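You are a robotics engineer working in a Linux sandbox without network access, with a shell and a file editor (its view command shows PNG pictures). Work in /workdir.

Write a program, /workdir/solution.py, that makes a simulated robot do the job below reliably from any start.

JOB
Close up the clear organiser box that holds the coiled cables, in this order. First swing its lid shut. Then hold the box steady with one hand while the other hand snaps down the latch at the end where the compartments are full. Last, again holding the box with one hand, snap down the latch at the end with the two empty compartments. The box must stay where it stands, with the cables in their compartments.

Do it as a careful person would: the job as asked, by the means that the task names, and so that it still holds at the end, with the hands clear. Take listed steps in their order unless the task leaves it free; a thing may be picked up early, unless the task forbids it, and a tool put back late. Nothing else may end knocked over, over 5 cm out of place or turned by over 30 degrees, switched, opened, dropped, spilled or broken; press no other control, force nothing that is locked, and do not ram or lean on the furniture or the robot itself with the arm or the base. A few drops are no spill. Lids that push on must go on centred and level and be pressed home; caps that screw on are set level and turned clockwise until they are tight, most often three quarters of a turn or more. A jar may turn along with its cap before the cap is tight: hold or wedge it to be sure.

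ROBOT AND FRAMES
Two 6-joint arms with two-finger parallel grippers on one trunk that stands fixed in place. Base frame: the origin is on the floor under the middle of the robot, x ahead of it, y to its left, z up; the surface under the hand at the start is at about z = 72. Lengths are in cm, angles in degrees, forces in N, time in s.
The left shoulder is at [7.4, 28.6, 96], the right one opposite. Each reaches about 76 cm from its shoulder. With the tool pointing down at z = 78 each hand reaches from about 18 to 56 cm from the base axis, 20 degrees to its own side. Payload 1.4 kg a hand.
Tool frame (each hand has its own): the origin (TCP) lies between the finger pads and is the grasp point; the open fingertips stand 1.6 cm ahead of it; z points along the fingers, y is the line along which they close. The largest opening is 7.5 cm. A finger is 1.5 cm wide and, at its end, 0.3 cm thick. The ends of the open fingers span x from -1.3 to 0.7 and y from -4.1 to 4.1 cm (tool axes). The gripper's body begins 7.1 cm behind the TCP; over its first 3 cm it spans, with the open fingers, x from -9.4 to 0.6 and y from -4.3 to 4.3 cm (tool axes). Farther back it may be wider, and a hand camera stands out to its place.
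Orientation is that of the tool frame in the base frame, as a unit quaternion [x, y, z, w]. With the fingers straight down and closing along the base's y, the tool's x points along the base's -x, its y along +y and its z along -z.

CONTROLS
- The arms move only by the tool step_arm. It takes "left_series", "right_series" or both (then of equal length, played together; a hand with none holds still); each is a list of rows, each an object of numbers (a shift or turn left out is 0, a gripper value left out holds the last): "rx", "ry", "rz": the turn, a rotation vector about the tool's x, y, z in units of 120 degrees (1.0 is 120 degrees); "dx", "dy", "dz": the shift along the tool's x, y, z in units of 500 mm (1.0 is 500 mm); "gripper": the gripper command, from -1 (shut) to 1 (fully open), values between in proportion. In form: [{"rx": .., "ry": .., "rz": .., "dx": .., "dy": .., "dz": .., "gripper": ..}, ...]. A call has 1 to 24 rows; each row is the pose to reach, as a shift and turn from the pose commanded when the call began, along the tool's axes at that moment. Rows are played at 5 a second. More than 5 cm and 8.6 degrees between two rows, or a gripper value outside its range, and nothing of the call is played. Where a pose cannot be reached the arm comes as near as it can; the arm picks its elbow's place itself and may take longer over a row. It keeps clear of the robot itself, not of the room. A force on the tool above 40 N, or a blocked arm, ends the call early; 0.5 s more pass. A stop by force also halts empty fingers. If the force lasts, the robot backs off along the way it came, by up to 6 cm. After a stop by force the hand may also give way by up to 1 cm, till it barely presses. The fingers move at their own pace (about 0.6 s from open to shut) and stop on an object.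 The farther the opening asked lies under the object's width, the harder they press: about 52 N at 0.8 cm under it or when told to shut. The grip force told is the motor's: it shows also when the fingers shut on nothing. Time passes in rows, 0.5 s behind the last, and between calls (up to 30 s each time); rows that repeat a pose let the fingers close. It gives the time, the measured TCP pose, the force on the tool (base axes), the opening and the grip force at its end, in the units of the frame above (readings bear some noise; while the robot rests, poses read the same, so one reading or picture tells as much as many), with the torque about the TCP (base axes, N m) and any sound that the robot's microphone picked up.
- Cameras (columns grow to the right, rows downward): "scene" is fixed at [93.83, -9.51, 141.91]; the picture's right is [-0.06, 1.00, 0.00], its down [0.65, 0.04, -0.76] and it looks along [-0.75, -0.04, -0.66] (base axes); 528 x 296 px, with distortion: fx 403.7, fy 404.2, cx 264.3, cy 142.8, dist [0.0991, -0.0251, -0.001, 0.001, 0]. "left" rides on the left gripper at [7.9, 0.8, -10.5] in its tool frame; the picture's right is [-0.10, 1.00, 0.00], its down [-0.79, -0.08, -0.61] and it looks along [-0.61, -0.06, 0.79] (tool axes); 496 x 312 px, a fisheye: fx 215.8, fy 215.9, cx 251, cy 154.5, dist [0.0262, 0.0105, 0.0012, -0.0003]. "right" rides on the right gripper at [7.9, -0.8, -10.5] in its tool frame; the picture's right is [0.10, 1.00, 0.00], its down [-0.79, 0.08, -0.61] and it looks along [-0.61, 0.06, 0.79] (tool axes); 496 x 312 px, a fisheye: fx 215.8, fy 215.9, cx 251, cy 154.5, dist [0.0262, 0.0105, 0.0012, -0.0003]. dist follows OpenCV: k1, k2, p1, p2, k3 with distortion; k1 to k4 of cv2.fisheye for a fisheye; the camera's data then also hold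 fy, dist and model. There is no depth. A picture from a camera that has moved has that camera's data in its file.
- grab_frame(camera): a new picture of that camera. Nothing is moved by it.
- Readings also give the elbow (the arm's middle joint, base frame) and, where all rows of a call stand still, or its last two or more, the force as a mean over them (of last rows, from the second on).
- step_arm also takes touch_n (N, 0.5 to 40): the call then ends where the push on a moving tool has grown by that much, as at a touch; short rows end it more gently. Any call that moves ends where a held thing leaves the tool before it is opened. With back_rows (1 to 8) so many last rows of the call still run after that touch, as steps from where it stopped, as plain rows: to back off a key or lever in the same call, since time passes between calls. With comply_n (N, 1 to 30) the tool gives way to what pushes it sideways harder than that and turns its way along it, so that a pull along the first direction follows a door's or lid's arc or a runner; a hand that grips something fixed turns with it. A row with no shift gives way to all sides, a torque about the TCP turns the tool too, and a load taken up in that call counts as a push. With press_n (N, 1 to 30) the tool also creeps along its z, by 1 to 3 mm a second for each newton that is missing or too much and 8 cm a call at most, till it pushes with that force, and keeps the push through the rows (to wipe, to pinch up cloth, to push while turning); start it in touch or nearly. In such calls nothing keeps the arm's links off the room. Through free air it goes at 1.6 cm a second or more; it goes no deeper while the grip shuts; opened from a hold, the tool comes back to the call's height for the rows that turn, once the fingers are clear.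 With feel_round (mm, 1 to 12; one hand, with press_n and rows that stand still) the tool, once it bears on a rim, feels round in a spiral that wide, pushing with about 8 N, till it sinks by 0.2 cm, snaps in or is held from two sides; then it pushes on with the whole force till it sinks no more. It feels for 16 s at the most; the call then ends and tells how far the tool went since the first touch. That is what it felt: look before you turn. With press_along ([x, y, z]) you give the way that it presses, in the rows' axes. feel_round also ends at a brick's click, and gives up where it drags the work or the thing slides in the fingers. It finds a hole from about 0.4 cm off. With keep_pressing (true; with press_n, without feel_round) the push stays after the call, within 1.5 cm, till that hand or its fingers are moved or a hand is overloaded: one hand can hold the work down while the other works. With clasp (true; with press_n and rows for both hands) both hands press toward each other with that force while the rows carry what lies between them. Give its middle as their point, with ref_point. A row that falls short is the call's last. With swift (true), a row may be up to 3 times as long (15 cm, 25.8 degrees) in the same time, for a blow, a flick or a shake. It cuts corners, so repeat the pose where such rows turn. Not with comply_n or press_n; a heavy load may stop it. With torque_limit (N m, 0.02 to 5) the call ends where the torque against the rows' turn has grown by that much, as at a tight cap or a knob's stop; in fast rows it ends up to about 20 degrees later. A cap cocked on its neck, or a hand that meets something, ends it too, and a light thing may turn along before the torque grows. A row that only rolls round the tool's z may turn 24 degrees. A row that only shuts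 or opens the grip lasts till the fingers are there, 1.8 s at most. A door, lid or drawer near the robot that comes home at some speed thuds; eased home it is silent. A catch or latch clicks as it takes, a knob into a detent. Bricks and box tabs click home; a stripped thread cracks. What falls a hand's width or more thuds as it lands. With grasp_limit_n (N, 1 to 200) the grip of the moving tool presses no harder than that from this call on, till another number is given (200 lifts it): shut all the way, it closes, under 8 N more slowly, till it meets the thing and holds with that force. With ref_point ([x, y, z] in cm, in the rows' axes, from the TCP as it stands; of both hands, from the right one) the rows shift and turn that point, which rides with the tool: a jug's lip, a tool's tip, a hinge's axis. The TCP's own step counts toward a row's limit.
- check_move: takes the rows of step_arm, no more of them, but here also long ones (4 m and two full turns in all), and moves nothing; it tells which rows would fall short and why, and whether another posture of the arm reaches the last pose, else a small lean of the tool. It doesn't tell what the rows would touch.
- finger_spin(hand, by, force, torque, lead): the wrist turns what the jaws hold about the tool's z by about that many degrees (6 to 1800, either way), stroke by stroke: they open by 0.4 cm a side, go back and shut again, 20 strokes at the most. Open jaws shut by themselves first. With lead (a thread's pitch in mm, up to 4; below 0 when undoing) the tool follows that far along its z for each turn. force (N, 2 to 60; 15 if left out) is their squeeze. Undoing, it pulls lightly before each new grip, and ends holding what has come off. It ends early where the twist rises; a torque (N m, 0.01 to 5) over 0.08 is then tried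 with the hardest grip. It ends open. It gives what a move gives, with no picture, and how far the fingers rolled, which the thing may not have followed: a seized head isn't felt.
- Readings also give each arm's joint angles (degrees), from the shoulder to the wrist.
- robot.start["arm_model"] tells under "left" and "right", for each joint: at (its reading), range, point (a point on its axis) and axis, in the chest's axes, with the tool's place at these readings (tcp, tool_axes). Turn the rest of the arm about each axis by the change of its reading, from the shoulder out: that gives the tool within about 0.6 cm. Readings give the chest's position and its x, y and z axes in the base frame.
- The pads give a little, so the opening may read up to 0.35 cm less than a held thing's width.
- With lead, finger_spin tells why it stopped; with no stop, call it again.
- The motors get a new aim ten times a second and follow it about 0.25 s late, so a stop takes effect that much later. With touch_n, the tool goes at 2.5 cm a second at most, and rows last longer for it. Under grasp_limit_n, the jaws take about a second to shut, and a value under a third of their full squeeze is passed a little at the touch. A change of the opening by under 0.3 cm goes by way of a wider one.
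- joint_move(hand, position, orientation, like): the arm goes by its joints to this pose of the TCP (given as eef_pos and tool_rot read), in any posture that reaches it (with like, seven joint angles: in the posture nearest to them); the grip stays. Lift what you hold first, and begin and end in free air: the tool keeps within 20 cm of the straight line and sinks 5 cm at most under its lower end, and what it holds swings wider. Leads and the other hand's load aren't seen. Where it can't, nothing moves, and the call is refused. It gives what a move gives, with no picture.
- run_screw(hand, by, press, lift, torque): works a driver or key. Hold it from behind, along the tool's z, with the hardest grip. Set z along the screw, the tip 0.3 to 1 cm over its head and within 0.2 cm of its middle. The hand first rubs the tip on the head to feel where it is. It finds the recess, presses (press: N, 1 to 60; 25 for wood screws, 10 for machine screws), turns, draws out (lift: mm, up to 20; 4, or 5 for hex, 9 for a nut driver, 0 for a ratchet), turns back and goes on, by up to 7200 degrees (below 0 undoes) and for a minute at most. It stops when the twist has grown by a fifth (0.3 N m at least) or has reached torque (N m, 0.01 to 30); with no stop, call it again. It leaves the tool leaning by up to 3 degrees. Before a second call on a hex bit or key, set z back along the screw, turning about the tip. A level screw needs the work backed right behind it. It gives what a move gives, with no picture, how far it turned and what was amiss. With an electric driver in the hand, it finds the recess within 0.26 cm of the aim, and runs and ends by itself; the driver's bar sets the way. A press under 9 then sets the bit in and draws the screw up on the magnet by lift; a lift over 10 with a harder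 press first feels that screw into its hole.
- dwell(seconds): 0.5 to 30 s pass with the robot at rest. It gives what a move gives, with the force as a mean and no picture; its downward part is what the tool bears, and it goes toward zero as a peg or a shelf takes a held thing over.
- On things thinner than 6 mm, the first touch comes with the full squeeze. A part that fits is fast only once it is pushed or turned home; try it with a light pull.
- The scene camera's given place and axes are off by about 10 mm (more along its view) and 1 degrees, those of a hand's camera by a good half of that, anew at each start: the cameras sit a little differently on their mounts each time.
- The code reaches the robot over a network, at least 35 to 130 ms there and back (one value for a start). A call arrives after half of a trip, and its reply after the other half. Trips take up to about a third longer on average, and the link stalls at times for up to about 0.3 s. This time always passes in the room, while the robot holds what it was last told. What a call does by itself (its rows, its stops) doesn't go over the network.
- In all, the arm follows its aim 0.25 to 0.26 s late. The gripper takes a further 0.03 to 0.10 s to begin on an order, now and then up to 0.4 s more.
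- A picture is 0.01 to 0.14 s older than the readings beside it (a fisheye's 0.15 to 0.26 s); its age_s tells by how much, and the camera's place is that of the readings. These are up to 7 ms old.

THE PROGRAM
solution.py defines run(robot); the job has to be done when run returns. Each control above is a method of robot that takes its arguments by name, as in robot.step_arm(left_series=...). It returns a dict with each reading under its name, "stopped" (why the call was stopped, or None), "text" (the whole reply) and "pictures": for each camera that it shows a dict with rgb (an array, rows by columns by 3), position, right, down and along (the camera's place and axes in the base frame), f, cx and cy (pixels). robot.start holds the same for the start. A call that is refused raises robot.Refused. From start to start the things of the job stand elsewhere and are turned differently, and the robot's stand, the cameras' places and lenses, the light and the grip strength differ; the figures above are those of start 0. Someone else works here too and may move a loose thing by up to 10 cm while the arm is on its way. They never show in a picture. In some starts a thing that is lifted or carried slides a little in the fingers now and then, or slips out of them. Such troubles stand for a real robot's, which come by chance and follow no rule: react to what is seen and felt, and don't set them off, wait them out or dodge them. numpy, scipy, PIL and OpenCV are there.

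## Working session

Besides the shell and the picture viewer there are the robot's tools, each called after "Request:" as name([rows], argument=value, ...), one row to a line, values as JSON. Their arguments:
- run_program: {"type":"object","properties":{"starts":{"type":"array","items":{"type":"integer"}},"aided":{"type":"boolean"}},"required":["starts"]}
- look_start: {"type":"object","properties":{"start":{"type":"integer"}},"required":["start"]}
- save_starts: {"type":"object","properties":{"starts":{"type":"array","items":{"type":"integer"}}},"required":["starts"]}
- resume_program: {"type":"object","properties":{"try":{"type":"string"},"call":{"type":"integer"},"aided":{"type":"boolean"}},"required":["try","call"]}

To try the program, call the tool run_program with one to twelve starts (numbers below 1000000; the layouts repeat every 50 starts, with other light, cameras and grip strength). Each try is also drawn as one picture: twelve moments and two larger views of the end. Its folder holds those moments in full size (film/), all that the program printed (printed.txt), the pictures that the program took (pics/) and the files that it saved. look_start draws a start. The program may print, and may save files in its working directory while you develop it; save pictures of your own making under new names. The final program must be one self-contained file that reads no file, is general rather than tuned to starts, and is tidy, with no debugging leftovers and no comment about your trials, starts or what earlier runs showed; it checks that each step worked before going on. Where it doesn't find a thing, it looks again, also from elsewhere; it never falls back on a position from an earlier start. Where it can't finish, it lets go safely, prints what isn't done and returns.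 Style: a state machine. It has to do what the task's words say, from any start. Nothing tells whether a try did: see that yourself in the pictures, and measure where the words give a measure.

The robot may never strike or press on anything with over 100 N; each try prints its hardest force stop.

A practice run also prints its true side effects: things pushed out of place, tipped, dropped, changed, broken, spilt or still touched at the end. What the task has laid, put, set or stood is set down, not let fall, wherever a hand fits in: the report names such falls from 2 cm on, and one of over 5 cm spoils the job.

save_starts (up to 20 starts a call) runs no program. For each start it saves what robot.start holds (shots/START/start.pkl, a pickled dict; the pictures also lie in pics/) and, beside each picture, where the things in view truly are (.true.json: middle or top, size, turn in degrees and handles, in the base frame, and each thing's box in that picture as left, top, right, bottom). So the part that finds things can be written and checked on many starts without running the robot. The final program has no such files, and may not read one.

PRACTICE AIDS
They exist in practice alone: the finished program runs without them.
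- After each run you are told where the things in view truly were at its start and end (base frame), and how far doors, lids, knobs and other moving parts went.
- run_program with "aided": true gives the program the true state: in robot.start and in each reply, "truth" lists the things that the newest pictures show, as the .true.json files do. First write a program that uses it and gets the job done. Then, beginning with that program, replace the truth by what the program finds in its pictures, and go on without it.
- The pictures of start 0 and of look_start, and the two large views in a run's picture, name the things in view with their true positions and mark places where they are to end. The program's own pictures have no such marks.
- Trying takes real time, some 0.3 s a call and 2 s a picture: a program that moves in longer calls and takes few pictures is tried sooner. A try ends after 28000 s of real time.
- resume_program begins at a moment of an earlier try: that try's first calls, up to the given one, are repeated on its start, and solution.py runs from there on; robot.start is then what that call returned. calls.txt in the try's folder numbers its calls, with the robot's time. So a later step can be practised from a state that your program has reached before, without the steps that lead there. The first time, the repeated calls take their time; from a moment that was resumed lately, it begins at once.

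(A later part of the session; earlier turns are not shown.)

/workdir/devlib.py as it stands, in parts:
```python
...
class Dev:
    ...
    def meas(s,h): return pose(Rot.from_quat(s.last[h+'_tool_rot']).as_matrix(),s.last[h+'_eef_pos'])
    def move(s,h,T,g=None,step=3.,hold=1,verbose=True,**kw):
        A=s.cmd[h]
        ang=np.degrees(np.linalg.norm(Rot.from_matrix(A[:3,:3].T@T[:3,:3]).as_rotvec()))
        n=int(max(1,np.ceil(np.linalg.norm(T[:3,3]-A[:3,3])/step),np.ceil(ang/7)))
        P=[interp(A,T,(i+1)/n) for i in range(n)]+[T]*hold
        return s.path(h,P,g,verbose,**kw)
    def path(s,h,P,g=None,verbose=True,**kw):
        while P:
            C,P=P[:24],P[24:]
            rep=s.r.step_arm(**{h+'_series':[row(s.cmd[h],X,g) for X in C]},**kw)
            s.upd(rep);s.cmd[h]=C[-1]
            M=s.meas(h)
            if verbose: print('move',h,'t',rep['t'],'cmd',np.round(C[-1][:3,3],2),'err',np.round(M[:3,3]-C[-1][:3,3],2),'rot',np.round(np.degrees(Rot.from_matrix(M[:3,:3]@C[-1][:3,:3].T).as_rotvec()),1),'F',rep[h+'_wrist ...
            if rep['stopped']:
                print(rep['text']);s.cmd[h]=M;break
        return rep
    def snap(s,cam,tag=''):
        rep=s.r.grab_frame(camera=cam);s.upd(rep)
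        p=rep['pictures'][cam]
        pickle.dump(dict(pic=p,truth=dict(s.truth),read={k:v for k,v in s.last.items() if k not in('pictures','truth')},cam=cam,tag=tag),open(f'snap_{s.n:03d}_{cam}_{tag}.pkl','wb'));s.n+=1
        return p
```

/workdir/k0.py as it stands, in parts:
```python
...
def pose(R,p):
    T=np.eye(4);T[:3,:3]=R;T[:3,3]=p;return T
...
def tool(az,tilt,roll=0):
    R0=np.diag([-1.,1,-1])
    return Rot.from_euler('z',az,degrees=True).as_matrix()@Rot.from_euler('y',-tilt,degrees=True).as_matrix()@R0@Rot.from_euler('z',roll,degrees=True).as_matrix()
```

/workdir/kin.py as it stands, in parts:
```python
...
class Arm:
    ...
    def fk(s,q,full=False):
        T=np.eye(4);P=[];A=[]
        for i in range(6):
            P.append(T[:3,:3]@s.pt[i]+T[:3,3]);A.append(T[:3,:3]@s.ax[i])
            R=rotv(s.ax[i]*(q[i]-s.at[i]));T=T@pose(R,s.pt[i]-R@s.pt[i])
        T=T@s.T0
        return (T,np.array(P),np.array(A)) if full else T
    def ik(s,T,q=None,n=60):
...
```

View /workdir/v/a.png

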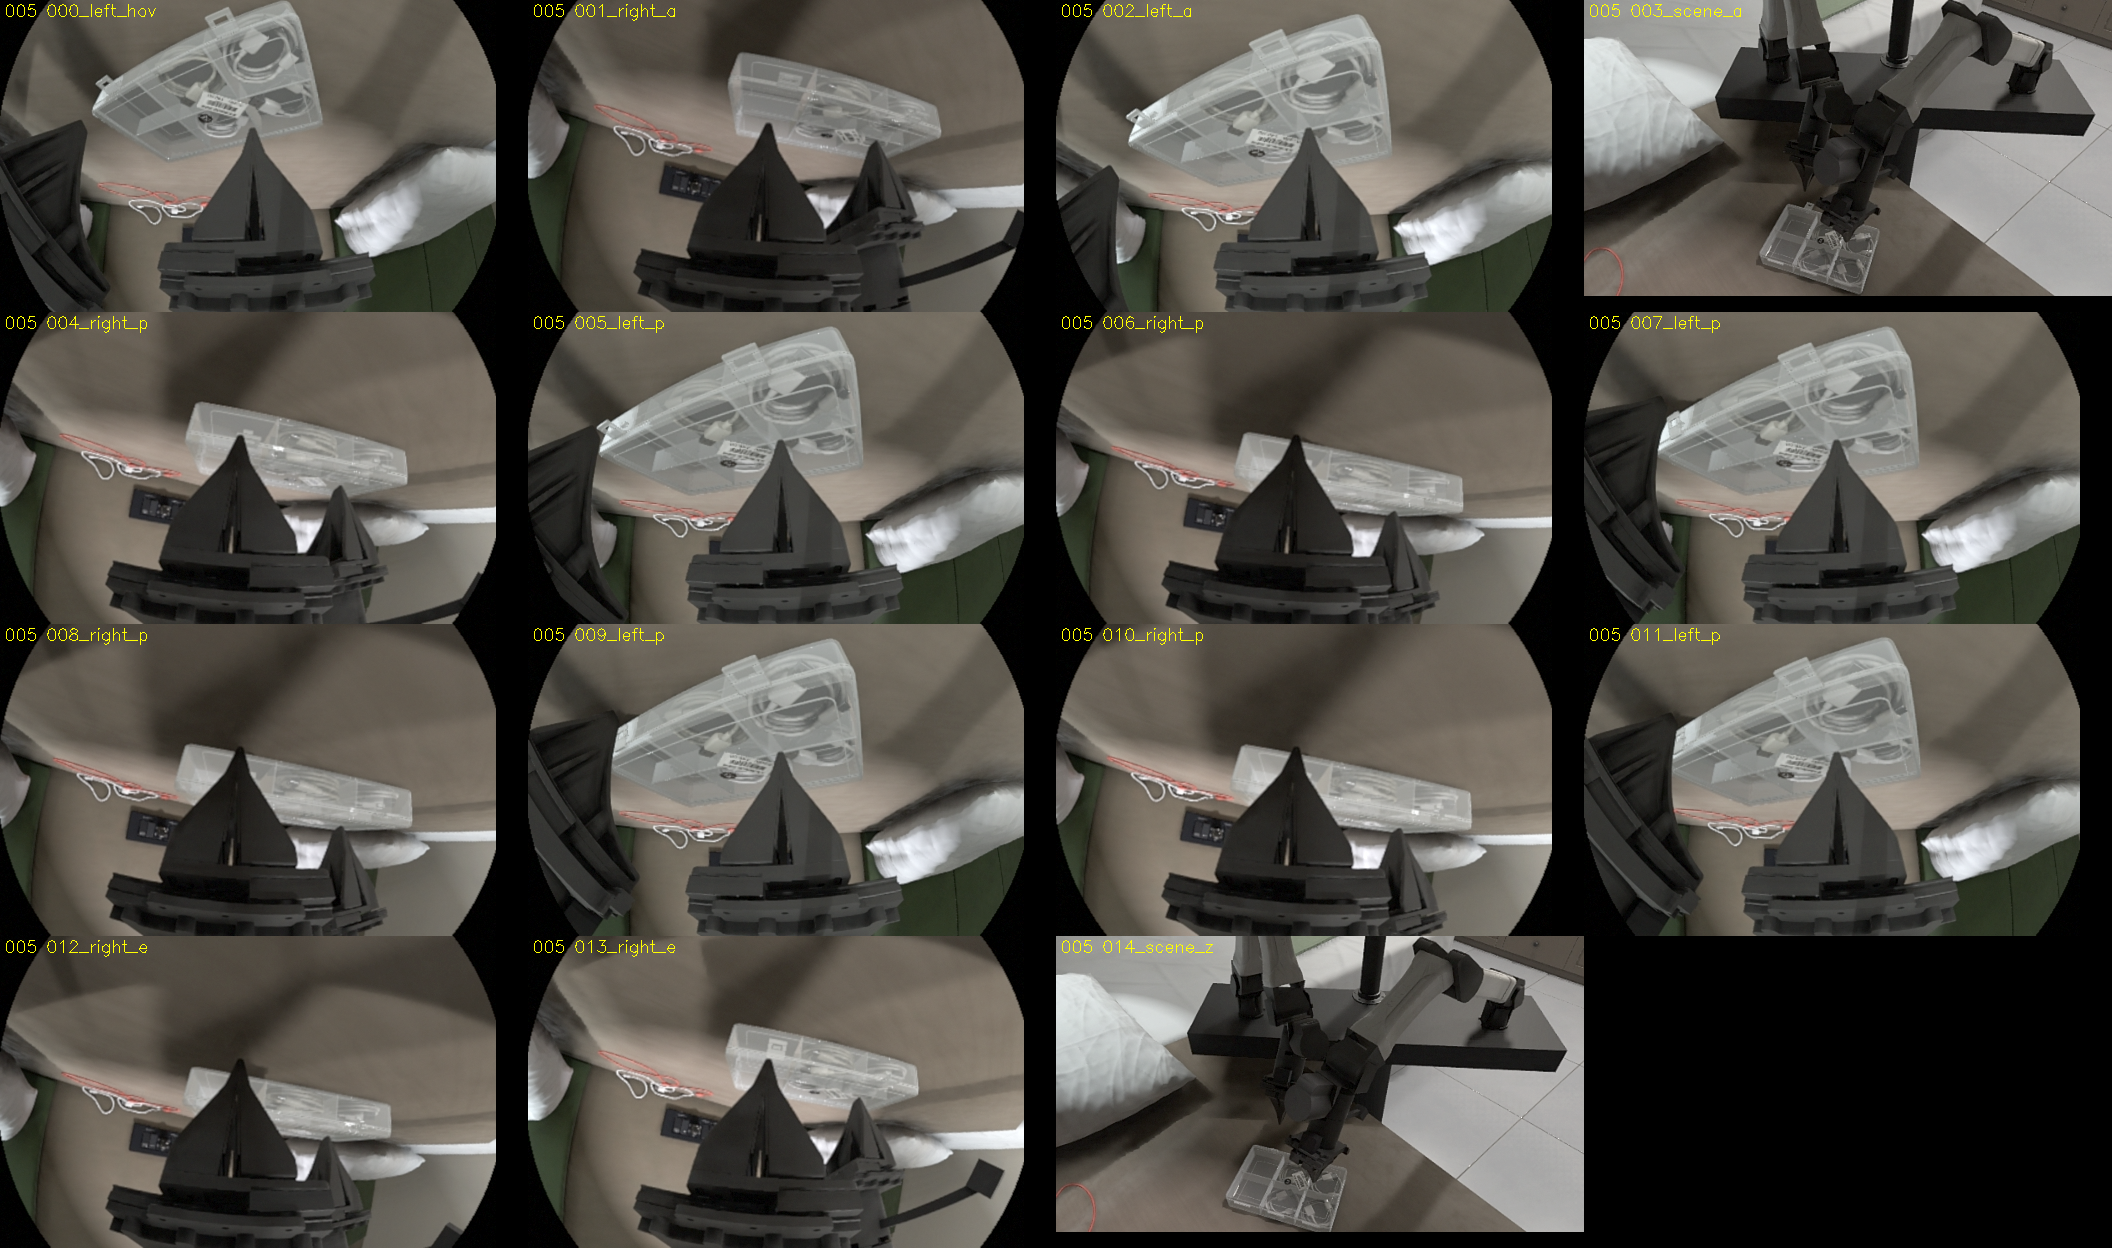

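```bash
cd /workdir; python3 - <<'E'
s=open('devlib.py').read()
s=s.replace("            M=s.meas(h)\n","            M=s.meas(h)\n            s.log.append(dict(h=h,cmd=C[-1],stopped=rep['stopped'],rep={k:v for k,v in rep.items() if k not in('pictures',)}));pickle.dump(s.log,open('log.pkl','wb'))\n")
open('devlib.py','w').write(s)
E
cat > ex4.py <<'E'
def run(robot):
    d=Dev(robot)
    b=d.truth['clear organiser box'];l=d.truth['organiser box lid']
    c=np.array(b['centre']);c[2]=72
    az=b['yaw']+90
    Rb=Rot.from_euler('z',az,degrees=True).as_matrix()
    def W(x,y,z): return c+Rb@np.array([x,y,z])
    def tip(R,p): return pose(R,p-R@np.array([-.3,0,1.6]))
    def st(): 
        T=d.truth
        print('   ',[T[n].get('now') for n in T if 'organiser' in n and 'now' in T[n]],T['clear organiser box']['centre'],T['clear organiser box']['yaw'],'tips',[np.round(Rb.T@((d.meas(h)@[-.3,0,1.6,1])[:3]-c),2) for h in('left','right')],'FL',d.last['left_wrist_force'])
    h='right'
    R=tool(az+15,30)
    d.move(h,tip(R,W(10,0,21)),g=-1)
    d.move(h,tip(R,W(10,0,13.)))
    d.move(h,tip(R,W(4,0,13.)),step=.7,hold=5);st()
    R=tool(az,45)
    d.move(h,tip(R,W(-7.3,-5.55,8)));st()
    RL=tool(az-25,15)
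    d.move('left',tip(RL,W(-1,4,8)),g=-1);st()
    d.snap('left','hov')
    for z in[4,3,2,1,0,-1,-2]:
        d.move('left',tip(RL,W(-1,4,z)),hold=2);st()
    d.snap(h,'a');d.snap('left','a');d.snap('scene','a')
    c=np.array(d.truth['clear organiser box']['centre']);c[2]=72
    for u,z in [(-7.6,4),(-7.6,2.0),(-7.2,2),(-6.8,2),(-6.4,2),(-6,2),(-5.5,2),(-5,2),(-4.5,2),(-4,2),(-3.5,2),(-3,2)]:
        d.move(h,tip(R,W(u,-5.55,z)),hold=2);st()
        if u in(-6.4,-3): d.snap(h,'p');d.snap('left','p')
    d.move(h,tip(R,W(-9,-5.55,2)));st();d.snap(h,'e')
    d.move(h,tip(R,W(-9,-5.55,7)));st();d.snap(h,'e')
    d.move('left',tip(RL,W(-1,4,8)),g=-1);st();d.snap('left','e')
    d.snap('scene','z')
E
cat k0.py devlib.py ex4.py > solution.py
```

```text
(no output)
```

Request:
run_program(starts=[0], aided=true)

```text
start 0: the program ran to its end; ended at 41 s after 39 calls; force stops 0; side effects: none; picture: runs/006_start0/film.png
truly, at the start (base frame, cm): organiser box lid middle [53.7, -16.9, 81.3], turned to 86.3 degrees (shut 0.0, open 200.0); clear organiser box middle [46.9, -15.1, 73.3], turned -105.0 degrees; coiled ivory cable small plug middle [41.5, -14.5, 73.6], turned 160.0 degrees; coiled ivory cable wide plug middle [45.6, -15.2, 73.5], turned -172.0 degrees; coiled ivory cable middle [44.0, -14.1, 72.7]; back middle coiled white cable wide plug middle [48.7, -16.1, 73.4], turned 26.0 degrees; back middle coiled white cable middle [50.3, -16.2, 72.7]; front left coiled white cable wide plug middle [44.4, -7.4, 73.4], turned 17.0 degrees; back middle coiled white cable small plug middle [51.7, -14.3, 73.5], turned 29.0 degrees; front left coiled white cable middle [45.9, -8.1, 72.7]; back left coiled white cable wide plug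 middle [51.6, -11.0, 73.4], turned 113.0 degrees; front left coiled white cable small plug middle [47.8, -6.5, 73.4], turned 17.0 degrees; back left coiled white cable small plug middle [50.7, -7.5, 73.5], turned 111.0 degrees; back left coiled white cable middle [52.1, -9.2, 72.7]; right bench drawer middle [24.5, -31.3, 59.3], slid to 0.0 (shut 0.0, open 36.0)
truly, at the end (base frame, cm): organiser box lid middle [49.7, -14.6, 75.3], turned to -0.0 degrees (shut 0.0, open 200.0); clear organiser box middle [49.5, -14.6, 73.3], turned -93.0 degrees; left organiser box latch middle [42.6, -8.7, 75.0], turned to 87.9 degrees (shut 0.0, open 110.0); coiled ivory cable small plug middle [44.1, -15.1, 73.4], turned 172.0 degrees; front left coiled white cable wide plug middle [45.4, -7.8, 73.4], turned 33.0 degrees; front left coiled white cable middle [47.0, -7.9, 72.7]; front left coiled white cable small plug middle [49.0, -6.1, 73.4], turned 18.0 degrees; coiled ivory cable middle [46.4, -14.2, 72.7]; back left coiled white cable small plug middle [51.6, -6.1, 73.4], turned 118.0 degrees; coiled ivory cable wide plug middle [48.2, -14.9, 73.4], turned -160.0 degrees; back left coiled white cable wide plug middle [53.2, -9.6, 73.3], turned 129.0 degrees; back left coiled white cable middle [53.3, -7.8, 72.7]; back middle coiled white cable wide plug middle [51.5, -15.3, 73.4], turned 40.0 degrees; back middle coiled white cable small plug middle [54.4, -12.9, 73.3], turned 31.0 degrees; back middle coiled white cable middle [53.0, -15.0, 72.7]; red cable middle [62.0, -51.6, 72.2]
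truly, parts that move: organiser box lid turns from 0 (shut) to 200 (open) degrees: 86.3 at the start, -0 to 86.3 on the way, -0 at the end; right bench drawer slides from 0 (shut) to 360 (open) mm: 0 at the start, 0 to 0 on the way, 0 at the end; fan speed dial turns from 0 (shut) to 240 (open) degrees: 0 at the start, 0 to 0 on the way, 0 at the end; left bench drawer slides from 0 (shut) to 360 (open) mm: 0 at the start, 0 to 0 on the way, 0 at the end; left organiser box latch turns from 0 (shut) to 110 (open) degrees: 88 at the start, 87.9 to 88 on the way, 87.9 at the end; right organiser box latch turns from 0 (shut) to 110 (open) degrees: 88 at the start, 15.7 to 88 on the way, 16 at the end
0, 88.0, 15.9] [47.6, -15.1, 73.3] -102.0 tips [array([-5.01,  5.52,  3.91]), array([-6.36, -5.78,  1.96])] FL [4.1, -3.6, 7.8]
move right t 30.1 cmd [ 38.85 -18.69  74.92] err [-0.49 -0.13 -0.03] rot [-0.3  0.3 -0.2] F [-3.6, -0.7, 1.9] w 0.0 stop None []
    [-0.0, 88.0, 15.8] [47.9, -15.1, 73.3] -101.0 tips [array([-4.9 ,  5.47,  3.89]), array([-5.95, -5.81,  1.96])] FL [3.6, -4.2, 7.4]
move right t 31.3 cmd [ 39.34 -18.82  74.92] err [-0.41 -0.16 -0.04] rot [-0.3  0.3 -0.3] F [-3.1, -0.7, 2.5] w 0.0 stop None []
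    [-0.0, 88.0, 15.8] [48.2, -15.0, 73.3] -99.0 tips [array([-4.76,  5.43,  3.91]), array([-5.35, -5.82,  1.96])] FL [3.9, -4.3, 6.4]
move right t 32.5 cmd [ 39.82 -18.95  74.92] err [-0.45 -0.14 -0.03] rot [-0.3  0.5 -0.3] F [-4.9, -0.5, 3.6] w 0.0 stop None []
    [-0.0, 88.0, 15.7] [48.5, -14.9, 73.3] -98.0 tips [array([-4.64,  5.4 ,  3.92]), array([-4.9 , -5.82,  1.96])] FL [2.9, -3.7, 6.9]
move right t 33.7 cmd [ 40.3  -19.08  74.92] err [-0.47 -0.1  -0.03] rot [-0.3  0.5 -0.3] F [-4.0, -0.5, 1.6] w 0.0 stop None []
    [-0.0, 88.0, 15.8] [48.9, -14.8, 73.3] -96.0 tips [array([-4.51,  5.35,  3.93]), array([-4.44, -5.79,  1.96])] FL [3.4, -3.5, 6.1]
move right t 35.0 cmd [ 40.79 -19.21  74.92] err [-0.43 -0.11 -0.01] rot [-0.3  0.3 -0.3] F [-3.1, -0.4, 2.1] w 0.0 stop None []
    [-0.0, 88.0, 15.9] [49.2, -14.7, 73.3] -94.0 tips [array([-4.42,  5.32,  3.94]), array([-3.88, -5.78,  1.99])] FL [2.8, -3.3, 6.1]
move right t 36.2 cmd [ 41.27 -19.34  74.92] err [-0.45 -0.07  0.02] rot [-0.2  0.3 -0.3] F [-4.4, -0.4, 2.2] w 0.0 stop None []
    [-0.0, 88.0, 15.8] [49.5, -14.6, 73.3] -93.0 tips [array([-4.36,  5.29,  3.93]), array([-3.42, -5.75,  2.02])] FL [2.7, -2.9, 5.3]
move right t 37.7 cmd [ 35.47 -17.78  74.92] err [-0.17 -0.24 -0.34] rot [-0.6  1.   0.2] F [2.5, 1.0, -1.5] w 0.0 stop None []
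    [-0.0, 88.0, 15.8] [49.5, -14.6, 73.3] -93.0 tips [array([-4.35,  5.28,  3.92]), array([-9.12, -5.83,  1.64])] FL [2.0, -2.6, 6.4]
move right t 39.0 cmd [ 35.47 -17.78  79.92] err [-0.31 -0.31 -0.45] rot [-0.5  0.9  0.2] F [0.9, -0.9, -2.0] w 0.0 stop None []
    [-0.0, 88.0, 15.8] [49.5, -14.6, 73.3] -93.0 tips [array([-4.35,  5.28,  3.92]), array([-9.23, -5.93,  6.53])] FL [2.5, -2.5, 6.0]
move left t 40.7 cmd [ 46.43 -10.53  81.47] err [-3.43  2.74  4.06] rot [0.3 1.6 7.3] F [-2.3, 1.2, 1.1] w 0.04 stop None []
    [-0.0, 87.9, 16.0] [49.5, -14.6, 73.3] -93.0 tips [array([-5.03,  5.83, 12.04]), array([-9.23, -5.91,  6.54])] FL [-2.3, 1.2, 1.1]
```

```bash
cd /workdir; cat runs/006*/printed.txt | cut -c1-260 | grep -v -E '^(left|right)_(tool|elbow|joint|finger|grip)|chest' | head -42
```

```text
move right t 2.7 cmd [ 55.5  -17.69  94.24] err [-0.24 -0.23  0.32] rot [0.1 0.3 0.4] F [-5.0, -1.8, -1.7] w 0.0 stop None []
move right t 4.1 cmd [ 55.5  -17.69  86.24] err [ 0.32 -0.09  0.68] rot [ 0.4 -0.6  0.3] F [0.9, 0.4, 1.5] w 0.0 stop None []
move right t 7.5 cmd [ 49.7  -16.14  86.24] err [-0.03 -0.16 -0.43] rot [-0.1  1.   0.4] F [4.7, 1.0, -0.3] w 0.0 stop None ['heard: thud']
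    [-0.0] [46.9, -15.1, 73.3] -105.0 tips [array([-24.21,  13.85,  28.36]), array([ 3.99, -0.17, 12.56])] FL [0.6, 0.2, 0.9]
move right t 9.3 cmd [ 37.11 -18.22  80.92] err [-0.04 -0.2  -0.34] rot [-0.5  1.   0.3] F [4.4, 3.0, -3.6] w 0.0 stop None []
    [-0.0] [46.9, -15.1, 73.3] -105.0 tips [array([-24.21,  13.85,  28.37]), array([-7.31, -5.76,  7.64])] FL [0.9, 0.4, -0.9]
move left t 11.9 cmd [ 46.43 -10.53  81.47] err [-3.51  2.65  4.11] rot [0.4 2.1 7.2] F [-2.5, 2.9, 1.0] w 0.04 stop None ["left hand out of reach, approached as far as the arm can: row 10 (row 10: the arm can't take that pose from this posture; short by 2.7 c
    [-0.0] [46.9, -15.1, 73.3] -105.0 tips [array([-5.1 ,  5.72, 12.09]), array([-7.33, -5.74,  7.65])] FL [-2.5, 2.9, 1.0]
move left t 13.5 cmd [ 46.43 -10.53  77.47] err [-3.96  3.06  2.54] rot [1.6 3.2 7.2] F [7.7, -7.3, -0.7] w 0.04 stop None []
    [-0.0, 88.0] [46.9, -15.1, 73.3] -105.0 tips [array([-5.68,  6.02,  6.5 ]), array([-7.34, -5.73,  7.65])] FL [7.7, -7.3, -0.7]
move left t 14.7 cmd [ 46.43 -10.53  76.47] err [-4.04  3.03  2.67] rot [1.6 3.1 7.2] F [6.4, -6.8, -0.2] w 0.04 stop None []
    [-0.0, 88.0] [46.9, -15.1, 73.3] -105.0 tips [array([-5.74,  5.97,  5.63]), array([-7.34, -5.73,  7.64])] FL [6.4, -6.8, -0.2]
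move left t 15.9 cmd [ 46.43 -10.53  75.47] err [-4.02  3.02  2.93] rot [1.3 3.  7.2] F [5.1, -5.0, 0.1] w 0.04 stop None []
    [-0.0, 88.0] [46.9, -15.1, 73.3] -105.0 tips [array([-5.72,  5.96,  4.9 ]), array([-7.35, -5.74,  7.64])] FL [5.1, -5.0, 0.1]
move left t 17.1 cmd [ 46.43 -10.53  74.47] err [-3.91  2.9   3.43] rot [0.9 2.6 7.2] F [3.1, -2.8, 0.0] w 0.04 stop None []
    [-0.0, 88.0] [46.9, -15.1, 73.3] -105.0 tips [array([-5.57,  5.87,  4.4 ]), array([-7.34, -5.74,  7.62])] FL [3.1, -2.8, 0.0]
move left t 18.4 cmd [ 46.43 -10.53  73.47] err [-3.71  2.7   4.  ] rot [0.4 2.1 7.1] F [2.7, -3.1, 1.7] w 0.04 stop None []
    [-0.0, 88.0] [46.9, -15.1, 73.3] -105.0 tips [array([-5.3 ,  5.72,  3.98]), array([-7.34, -5.74,  7.62])] FL [2.7, -3.1, 1.7]
move left t 19.6 cmd [ 46.43 -10.53  72.47] err [-3.74  2.66  4.95] rot [0.4 2.1 7.1] F [5.2, -6.0, 6.4] w 0.04 stop None []
    [-0.0, 88.0] [46.9, -15.1, 73.3] -105.0 tips [array([-5.32,  5.67,  3.93]), array([-7.34, -5.74,  7.62])] FL [5.2, -6.0, 6.4]
move left t 20.8 cmd [ 46.43 -10.53  71.47] err [-3.77  2.63  5.9 ] rot [0.2 1.9 7.1] F [3.5, -3.3, 9.1] w 0.04 stop None []
    [-0.0, 88.0] [46.9, -15.1, 73.3] -105.0 tips [array([-5.34,  5.63,  3.88]), array([-7.34, -5.75,  7.62])] FL [3.5, -3.3, 9.1]
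move right t 22.5 cmd [ 36.82 -18.15  76.92] err [0.11 0.05 0.17] rot [ 0.4 -0.1  0.1] F [0.2, -0.2, 2.5] w 0.0 stop None []
    [-0.0, 88.0, 88.0] [46.9, -15.1, 73.3] -105.0 tips [array([-5.33,  5.62,  3.89]), array([-7.51, -5.47,  4.17])] FL [3.6, -4.0, 8.0]
move right t 23.8 cmd [ 36.82 -18.15  74.92] err [0.21 0.12 0.22] rot [ 0.3 -0.3 -0. ] F [0.5, 0.5, 2.8] w 0.0 stop None ['heard: click']
    [-0.0, 88.0, 16.0] [47.0, -15.1, 73.3] -105.0 tips [array([-5.31,  5.61,  3.89]), array([-7.43, -5.38,  2.22])] FL [3.5, -4.8, 7.8]
move right t 25.0 cmd [ 37.21 -18.25  74.92] err [-0.23 -0.01  0.01] rot [ 0.2  0.  -0.1] F [-1.7, -0.6, 2.2] w 0.0 stop None []
    [-0.0, 88.0, 16.0] [47.0, -15.2, 73.3] -105.0 tips [array([-5.31,  5.6 ,  3.89]), array([-7.42, -5.62,  2.01])] FL [3.8, -3.7, 7.7]
move right t 26.2 cmd [ 37.6  -18.35  74.92] err [-0.4  -0.06 -0.02] rot [-0.1  0.1 -0.1] F [-2.6, -0.3, 2.3] w 0.0 stop None []
    [-0.0, 88.0, 15.8] [47.0, -15.2, 73.3] -105.0 tips [array([-5.27,  5.59,  3.89]), array([-7.17, -5.71,  1.98])] FL [1.9, -3.8, 8.2]
move right t 27.4 cmd [ 37.98 -18.46  74.92] err [-0.43 -0.08 -0.03] rot [-0.2  0.3 -0.3] F [-3.5, -0.9, 2.4] w 0.0 stop None []
    [-0.0, 88.0, 15.8] [47.3, -15.2, 73.3] -104.0 tips [array([-5.16,  5.53,  3.86]), array([-6.8 , -5.75,  1.96])] FL [3.1, -2.9, 7.6]
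move right t 28.9 cmd [ 38.37 -18.56  74.92] err [-0.4  -0.12 -0.03] rot [-0.2  0.3 -0.3] F [-3.1, 0.0, 2.3] w 0.0 stop None []
    [-0.0, 88.0, 15.9] [47.6, -15.1, 73.3] -102.0 tips [array([-5.01,  5.52,  3.91]), array([-6.36, -5.78,  1.96])] FL [4.1, -3.6, 7.8]
move right t 30.1 cmd [ 38.85 -18.69  74.92] err [-0.49 -0.13 -0.03] rot [-0.3  0.3 -0.2] F [-3.6, -0.7, 1.9] w 0.0 stop None []
    [-0.0, 88.0, 15.8] [47.9, -15.1, 73.3] -101.0 tips [array([-4.9 ,  5.47,  3.89]), array([-5.95, -5.81,  1.96])] FL [3.6, -4.2, 7.4]
move right t 31.3 cmd [ 39.34 -18.82  74.92] err [-0.41 -0.16 -0.04] rot [-0.3  0.3 -0.3] F [-3.1, -0.7, 2.5] w 0.0 stop None []
    [-0.0, 88.0, 15.8] [48.2, -15.0, 73.3] -99.0 tips [array([-4.76,  5.43,  3.91]), array([-5.35, -5.82,  1.96])] FL [3.9, -4.3, 6.4]
move right t 32.5 cmd [ 39.82 -18.95  74.92] err [-0.45 -0.14 -0.03] rot [-0.3  0.5 -0.3] F [-4.9, -0.5, 3.6] w 0.0 stop None []
    [-0.0, 88.0, 15.7] [48.5, -14.9, 73.3] -98.0 tips [array([-4.64,  5.4 ,  3.92]), array([-4.9 , -5.82,  1.96])] FL [2.9, -3.7, 6.9]
move right t 33.7 cmd [ 40.3  -19.08  74.92] err [-0.47 -0.1  -0.03] rot [-0.3  0.5 -0.3] F [-4.0, -0.5, 1.6] w 0.0 stop None []
    [-0.0, 88.0, 15.8] [48.9, -14.8, 73.3] -96.0 tips [array([-4.51,  5.35,  3.93]), array([-4.44, -5.79,  1.96])] FL [3.4, -3.5, 6.1]
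```

```bash
cd /workdir; cat > stiff.py <<'E'
from kin import *
import glob,sys
st=pickle.load(open('shots/0/start.pkl','rb'))
np.set_printoptions(precision=2,suppress=True,linewidth=200)
X=[];Y=[]
for f in glob.glob(f'runs/{sys.argv[1]}*/log.pkl'):
  for e in pickle.load(open(f,'rb')):
    h=e['h'];r=e['rep'];a=Arm(st,h)
    q=np.radians(np.array(r[h+'_joint angles'])[[0,1,3,4,5,6]])
    M=pose(Rot.from_quat(r[h+'_tool_rot']).as_matrix(),r[h+'_eef_pos'])
    qm,e1=a.ik(M,q);qc,e2=a.ik(e['cmd'],q)
    if e2>.05 or e['stopped']: continue
    F,P,A=a.fk(qm,True)
    J=np.vstack([np.cross(A,F[:3,3]-P).T/100,A.T])
    tau=J.T@np.r_[r[h+'_wrist_force'],r[h+'_moment']]
    print(h,np.degrees(qm-q),np.degrees(qm-qc),tau)
    X.append(qm-qc);Y.append(tau)
X=np.array(X);Y=np.array(Y)
print([np.polyfit(X[:,i],Y[:,i],1) for i in range(6)])
E
python3 stiff.py 006
```

```text
right [-0.01  0.03  0.02  0.08 -0.04 -0.08] [-0.31 -0.49 -0.03  0.75 -0.53 -0.51] [-0.24  0.92  1.78  1.38  0.06 -0.11]
right [-0.02 -0.08  0.22 -0.18 -0.12 -0.04] [-0.32 -0.37 -0.76  0.38 -0.51 -0.47] [ 0.09 -0.77 -0.72 -0.29 -0.    0.  ]
right [ 0.04  0.01 -0.05  0.01  0.03 -0.05] [-0.33  0.86 -0.62  0.68 -0.56 -0.59] [-0.14 -0.29 -1.42 -1.02  0.03 -0.03]
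right [-0.02 -0.    0.03  0.01  0.02 -0.04] [-0.43  0.72 -0.39  0.48 -0.51 -0.66] [ 0.45  0.27 -1.3  -0.78 -0.46  0.18]
right [-0.04  0.06  0.09 -0.19 -0.05  0.02] [-0.23 -0.41  0.03 -0.02 -0.45 -0.15] [-0.04 -0.73 -0.51 -0.22  0.11 -0.05]
right [ 0.09  0.02 -0.05  0.11  0.03  0.1 ] [-0.1  -0.37 -0.23  0.21 -0.17  0.03] [ 0.17 -0.95 -0.79 -0.38  0.04 -0.04]
right [-0.05  0.02  0.06 -0.1  -0.01 -0.05] [ 0.18 -0.28  0.47 -0.06  0.04  0.38] [ 0.01 -0.3   0.38  0.15  0.13 -0.06]
right [ 0.03 -0.02  0.13 -0.15  0.   -0.1 ] [ 0.38 -0.33  0.73 -0.09  0.3   0.42] [ 0.15 -0.27  0.57  0.2   0.06  0.04]
right [ 0.04  0.04 -0.01  0.04  0.05  0.03] [ 0.39 -0.38  0.5   0.59  0.39  0.62] [ 0.06 -0.07  1.04  0.43  0.11 -0.  ]
right [-0.06  0.08 -0.03 -0.01  0.05 -0.04] [ 0.27 -0.37  0.5   0.52  0.33  0.51] [ 0.3  -0.21  0.7   0.27 -0.02  0.04]
right [-0.02 -0.01  0.11 -0.1  -0.06 -0.08] [ 0.34 -0.46  0.73  0.37  0.34  0.44] [ 0.18  0.09  1.13  0.49  0.07 -0.07]
right [ 0.    0.02  0.02 -0.05  0.05 -0.01] [ 0.26 -0.33  0.54  0.44  0.46  0.46] [ 0.05 -0.24  0.79  0.3   0.12  0.02]
right [-0.07 -0.06 -0.04  0.13 -0.01  0.02] [ 0.27 -0.43  0.51  0.71  0.4   0.52] [ 0.32 -0.25  1.26  0.54  0.04 -0.01]
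right [ 0.05 -0.05 -0.08  0.19 -0.05  0.07] [ 0.35 -0.43  0.51  0.74  0.46  0.58] [ 0.23  0.26  1.34  0.61 -0.02 -0.03]
right [ 0.07 -0.01  0.    0.03  0.12  0.  ] [ 0.33 -0.41  0.55  0.52  0.52  0.5 ] [ 0.12 -0.09  0.86  0.38  0.11 -0.02]
right [-0.04  0.01  0.   -0.01  0.06 -0.03] [ 0.35 -0.52  0.62  0.5   0.45  0.53] [0.27 0.01 1.24 0.51 0.04 0.02]
right [-0.02 -0.01 -0.04  0.23  0.04  0.02] [-0.31  0.56 -0.26  0.62 -0.32 -0.41] [ 0.05 -0.06 -0.86 -0.36 -0.11 -0.01]
right [ 0.01 -0.03 -0.07  0.13  0.03  0.1 ] [-0.28  0.56  0.42 -0.2  -0.34 -0.42] [-0.31  0.52  0.35  0.12  0.01 -0.05]
[array([14.11,  0.08]), array([10.41, -0.09]), array([95.28, -0.03]), array([21.12, -0.02]), array([6.94, 0.02]), array([-0.37, -0.01])]
```

```bash
cd /workdir; cat >> devlib.py <<'E'
KP=np.array([80,80,80,40,10,10.])
def loaded(arm,T,F,q=None):
    q,e=arm.ik(T,q)
    X,P,A=arm.fk(q,True)
    tipp=(X@[-.3,0,1.6,1])[:3]
    return arm.fk(q+(np.cross(A,tipp-P)/100@F)/KP)
E
cat > ex5.py <<'E'
def run(robot):
    d=Dev(robot)
    arms={h:Arm(robot.start,h) for h in('left','right')}
    b=d.truth['clear organiser box'];l=d.truth['organiser box lid']
    c=np.array(b['centre']);c[2]=72
    az=b['yaw']+90
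    Rb=Rot.from_euler('z',az,degrees=True).as_matrix()
    def W(x,y,z): return c+Rb@np.array([x,y,z])
    def tip(R,p): return pose(R,p-R@np.array([-.3,0,1.6]))
    def st(): 
        T=d.truth
        print('   ',[T[n].get('now') for n in T if 'organiser' in n and 'now' in T[n]],T['clear organiser box']['centre'],T['clear organiser box']['yaw'],'tips',[np.round(Rb.T@((d.meas(h)@[-.3,0,1.6,1])[:3]-c),2) for h in('left','right')],'FL',d.last['left_wrist_force'])
    h='right'
    R=tool(az+35,35)
    d.move(h,tip(R,W(10,0,21)),g=-1)
    d.move(h,tip(R,W(10,0,13.)))
    d.move(h,tip(R,W(4,0,13.)),step=.7,hold=5);st()
    R=tool(az+15,45)
    d.move(h,tip(R,W(-7.3,-5.55,8)));st()
    RL=tool(az-25,20)
    d.move('left',tip(RL,W(-1,2,8)),g=-1);st()
    d.snap('left','hov');d.snap('right','hov')
    T=tip(RL,W(-1,2,3.7))
    for f in[0,4,8,12,16,20,25,30]:
        d.move('left',loaded(arms['left'],T,np.array([0,0,-f])),hold=3);st()
    d.snap(h,'a');d.snap('left','a');d.snap('scene','a')
    c=np.array(d.truth['clear organiser box']['centre']);c[2]=72
    for u,z in [(-8.2,4),(-8.2,2.0),(-8,2),(-7.8,2),(-7.6,2),(-7.4,2),(-7.2,2)]:
        d.move(h,tip(R,W(u,-5.55,z)),hold=2);st()
    T=d.meas(h)
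    for f in[2,4,6,8,10,13,16]:
        d.move(h,loaded(arms[h],T,Rb@[f,0,0]),hold=2);st()
    d.snap(h,'p');d.snap('left','p')
    d.move(h,tip(R,W(-9,-5.55,2)));st();d.snap(h,'e')
    d.move(h,tip(R,W(-9,-5.55,7)));st();d.snap(h,'e')
    d.move('left',tip(RL,W(-1,2,8)),g=-1);st();d.snap('left','e')
    d.snap('scene','z')
E
cat k0.py devlib.py ex5.py > solution.py
```

```text
(no output)
```

Request:
run_program(starts=[4], aided=true)

```text
start 4: the program ran to its end; ended at 43 s after 41 calls; force stops 0; side effects: none; picture: runs/007_start4/film.png
truly, at the start (base frame, cm): organiser box lid middle [57.6, 3.8, 81.3], turned to 86.3 degrees (shut 0.0, open 200.0); clear organiser box middle [50.8, 5.6, 73.3], turned -105.0 degrees; coiled ivory cable small plug middle [45.4, 6.2, 73.5], turned 160.0 degrees; front left coiled white cable wide plug middle [48.2, 13.5, 73.4], turned 15.0 degrees; coiled ivory cable middle [47.9, 6.6, 72.7]; front left coiled white cable middle [49.8, 12.6, 72.7]; coiled ivory cable wide plug middle [49.5, 5.5, 73.4], turned -171.0 degrees; front left coiled white cable small plug middle [51.7, 14.2, 73.3], turned 16.0 degrees; back left coiled white cable small plug middle [54.5, 13.1, 73.3], turned 113.0 degrees; back middle coiled white cable wide plug middle [52.6, 4.6, 73.4], turned 27.0 degrees; back left coiled white cable wide plug middle [55.1, 9.6, 73.4], turned 106.0 degrees; back middle coiled white cable small plug middle [55.5, 6.4, 73.5], turned 30.0 degrees; back left coiled white cable middle [56.0, 11.4, 72.7]; back middle coiled white cable middle [54.2, 4.5, 72.7]
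truly, at the end (base frame, cm): organiser box lid middle [57.6, 3.8, 81.3], turned to 86.3 degrees (shut 0.0, open 200.0); clear organiser box middle [50.8, 5.6, 73.3], turned -105.0 degrees; coiled ivory cable small plug middle [45.4, 6.2, 73.5], turned 160.0 degrees; coiled ivory cable middle [47.9, 6.6, 72.7]; coiled ivory cable wide plug middle [49.5, 5.5, 73.4], turned -171.0 degrees; front left coiled white cable wide plug middle [48.2, 13.5, 73.4], turned 15.0 degrees; back middle coiled white cable wide plug middle [52.6, 4.6, 73.4], turned 27.0 degrees; front left coiled white cable middle [49.8, 12.6, 72.7]; back middle coiled white cable middle [54.2, 4.5, 72.7]; back middle coiled white cable small plug middle [55.5, 6.4, 73.5], turned 30.0 degrees; front left coiled white cable small plug middle [51.7, 14.2, 73.3], turned 16.0 degrees; back left coiled white cable wide plug middle [55.1, 9.6, 73.4], turned 106.0 degrees; back left coiled white cable small plug middle [54.5, 13.1, 73.3], turned 113.0 degrees; back left coiled white cable middle [56.0, 11.4, 72.7]; right bench drawer middle [24.5, -24.2, 59.3], slid to 0.0 (shut 0.0, open 36.0); left bench drawer middle [66.7, 18.0, 59.3], slid to 0.0 (shut 0.0, open 36.0)
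truly, parts that move: organiser box lid turns from 0 (shut) to 200 (open) degrees: 86.3 at the start, 86.3 to 86.3 on the way, 86.3 at the end; left bench drawer slides from 0 (shut) to 360 (open) mm: 0 at the start, 0 to 0 on the way, 0 at the end; right bench drawer slides from 0 (shut) to 360 (open) mm: 0 at the start, 0 to 0 on the way, 0 at the end
 -0.42,  18.09]), array([-12.56,  -8.92,  14.73])] FL [3.1, -0.5, 0.0]
move right t 32.8 cmd [38.64  0.37 82.2 ] err [-2.41 -0.7   6.13] rot [-2.  14.9  6.2] F [-0.4, -0.4, -1.3] w 0.01 stop None []
    [86.3] [50.8, 5.6, 73.3] -105.0 tips [array([-35.92,  -0.42,  18.09]), array([-11.78,  -9.2 ,  14.92])] FL [2.2, -1.4, 0.4]
move right t 33.9 cmd [39.45 -0.12 82.56] err [-2.13 -0.42  6.12] rot [-1.4 14.6  6.1] F [0.0, 0.7, -0.2] w 0.01 stop None []
    [86.3] [50.8, 5.6, 73.3] -105.0 tips [array([-35.92,  -0.42,  18.09]), array([-10.62,  -9.13,  15.3 ])] FL [3.0, -1.6, 0.7]
move right t 35.1 cmd [40.25 -0.64 82.93] err [-2.13 -0.44  5.97] rot [-1.5 14.8  6.2] F [-2.1, -0.4, -1.0] w 0.01 stop None []
    [86.3] [50.8, 5.6, 73.3] -105.0 tips [array([-35.93,  -0.42,  18.09]), array([-9.66, -9.47, 15.54])] FL [2.5, -1.2, 1.0]
move right t 36.3 cmd [41.02 -1.17 83.32] err [-1.88 -0.34  5.93] rot [-1.3 14.4  6. ] F [0.2, 0.0, 1.3] w 0.01 stop None []
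    [86.3] [50.8, 5.6, 73.3] -105.0 tips [array([-35.93,  -0.42,  18.09]), array([-8.51, -9.64, 15.93])] FL [3.0, -0.3, 0.5]
move right t 37.5 cmd [42.15 -2.   83.93] err [-1.59 -0.14  5.96] rot [-1.3 14.   6.3] F [-2.4, -3.0, -0.3] w 0.01 stop None []
    [86.3] [50.8, 5.6, 73.3] -105.0 tips [array([-35.93,  -0.42,  18.09]), array([-6.9 , -9.91, 16.62])] FL [1.7, -1.9, 1.3]
move right t 38.6 cmd [43.23 -2.87 84.57] err [-1.48 -0.07  5.62] rot [-1.2 14.   6.3] F [-3.4, -2.2, -0.5] w 0.01 stop None []
    [86.3] [50.8, 5.6, 73.3] -105.0 tips [array([-35.97,  -0.42,  18.09]), array([ -5.47, -10.41,  16.97])] FL [2.0, -1.2, 0.3]
move right t 40.4 cmd [39.33  2.57 74.92] err [-3.49 -0.81  7.32] rot [-1.4 13.3  6. ] F [0.9, 1.7, 3.0] w 0.01 stop None []
    [86.3] [50.8, 5.6, 73.3] -105.0 tips [array([-35.97,  -0.42,  18.09]), array([-12.43,  -7.2 ,   9.04])] FL [2.1, -0.7, -0.5]
move right t 41.6 cmd [39.33  2.57 79.92] err [-2.89 -0.81  5.77] rot [-2.3 14.2  5.8] F [-0.6, -0.9, -1.1] w 0.01 stop None []
    [86.3] [50.8, 5.6, 73.3] -105.0 tips [array([-35.97,  -0.42,  18.09]), array([-11.86,  -7.07,  12.47])] FL [1.4, -1.4, 1.1]
move left t 42.6 cmd [49.72  8.32 81.4 ] err [-30.43   6.57  12.72] rot [ 8.9 32.8 39.3] F [-4.9, 0.2, -1.9] w 0.0 stop None ['left hand out of reach, approached as far as the arm can: row 2 (row 2: the arm would meet the other arm; short by 1.2 cm and 1.0 degrees)']
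    [86.3] [50.8, 5.6, 73.3] -105.0 tips [array([-32.89,   0.73,  20.5 ]), array([-11.85,  -7.07,  12.48])] FL [-4.9, 0.2, -1.9]
```

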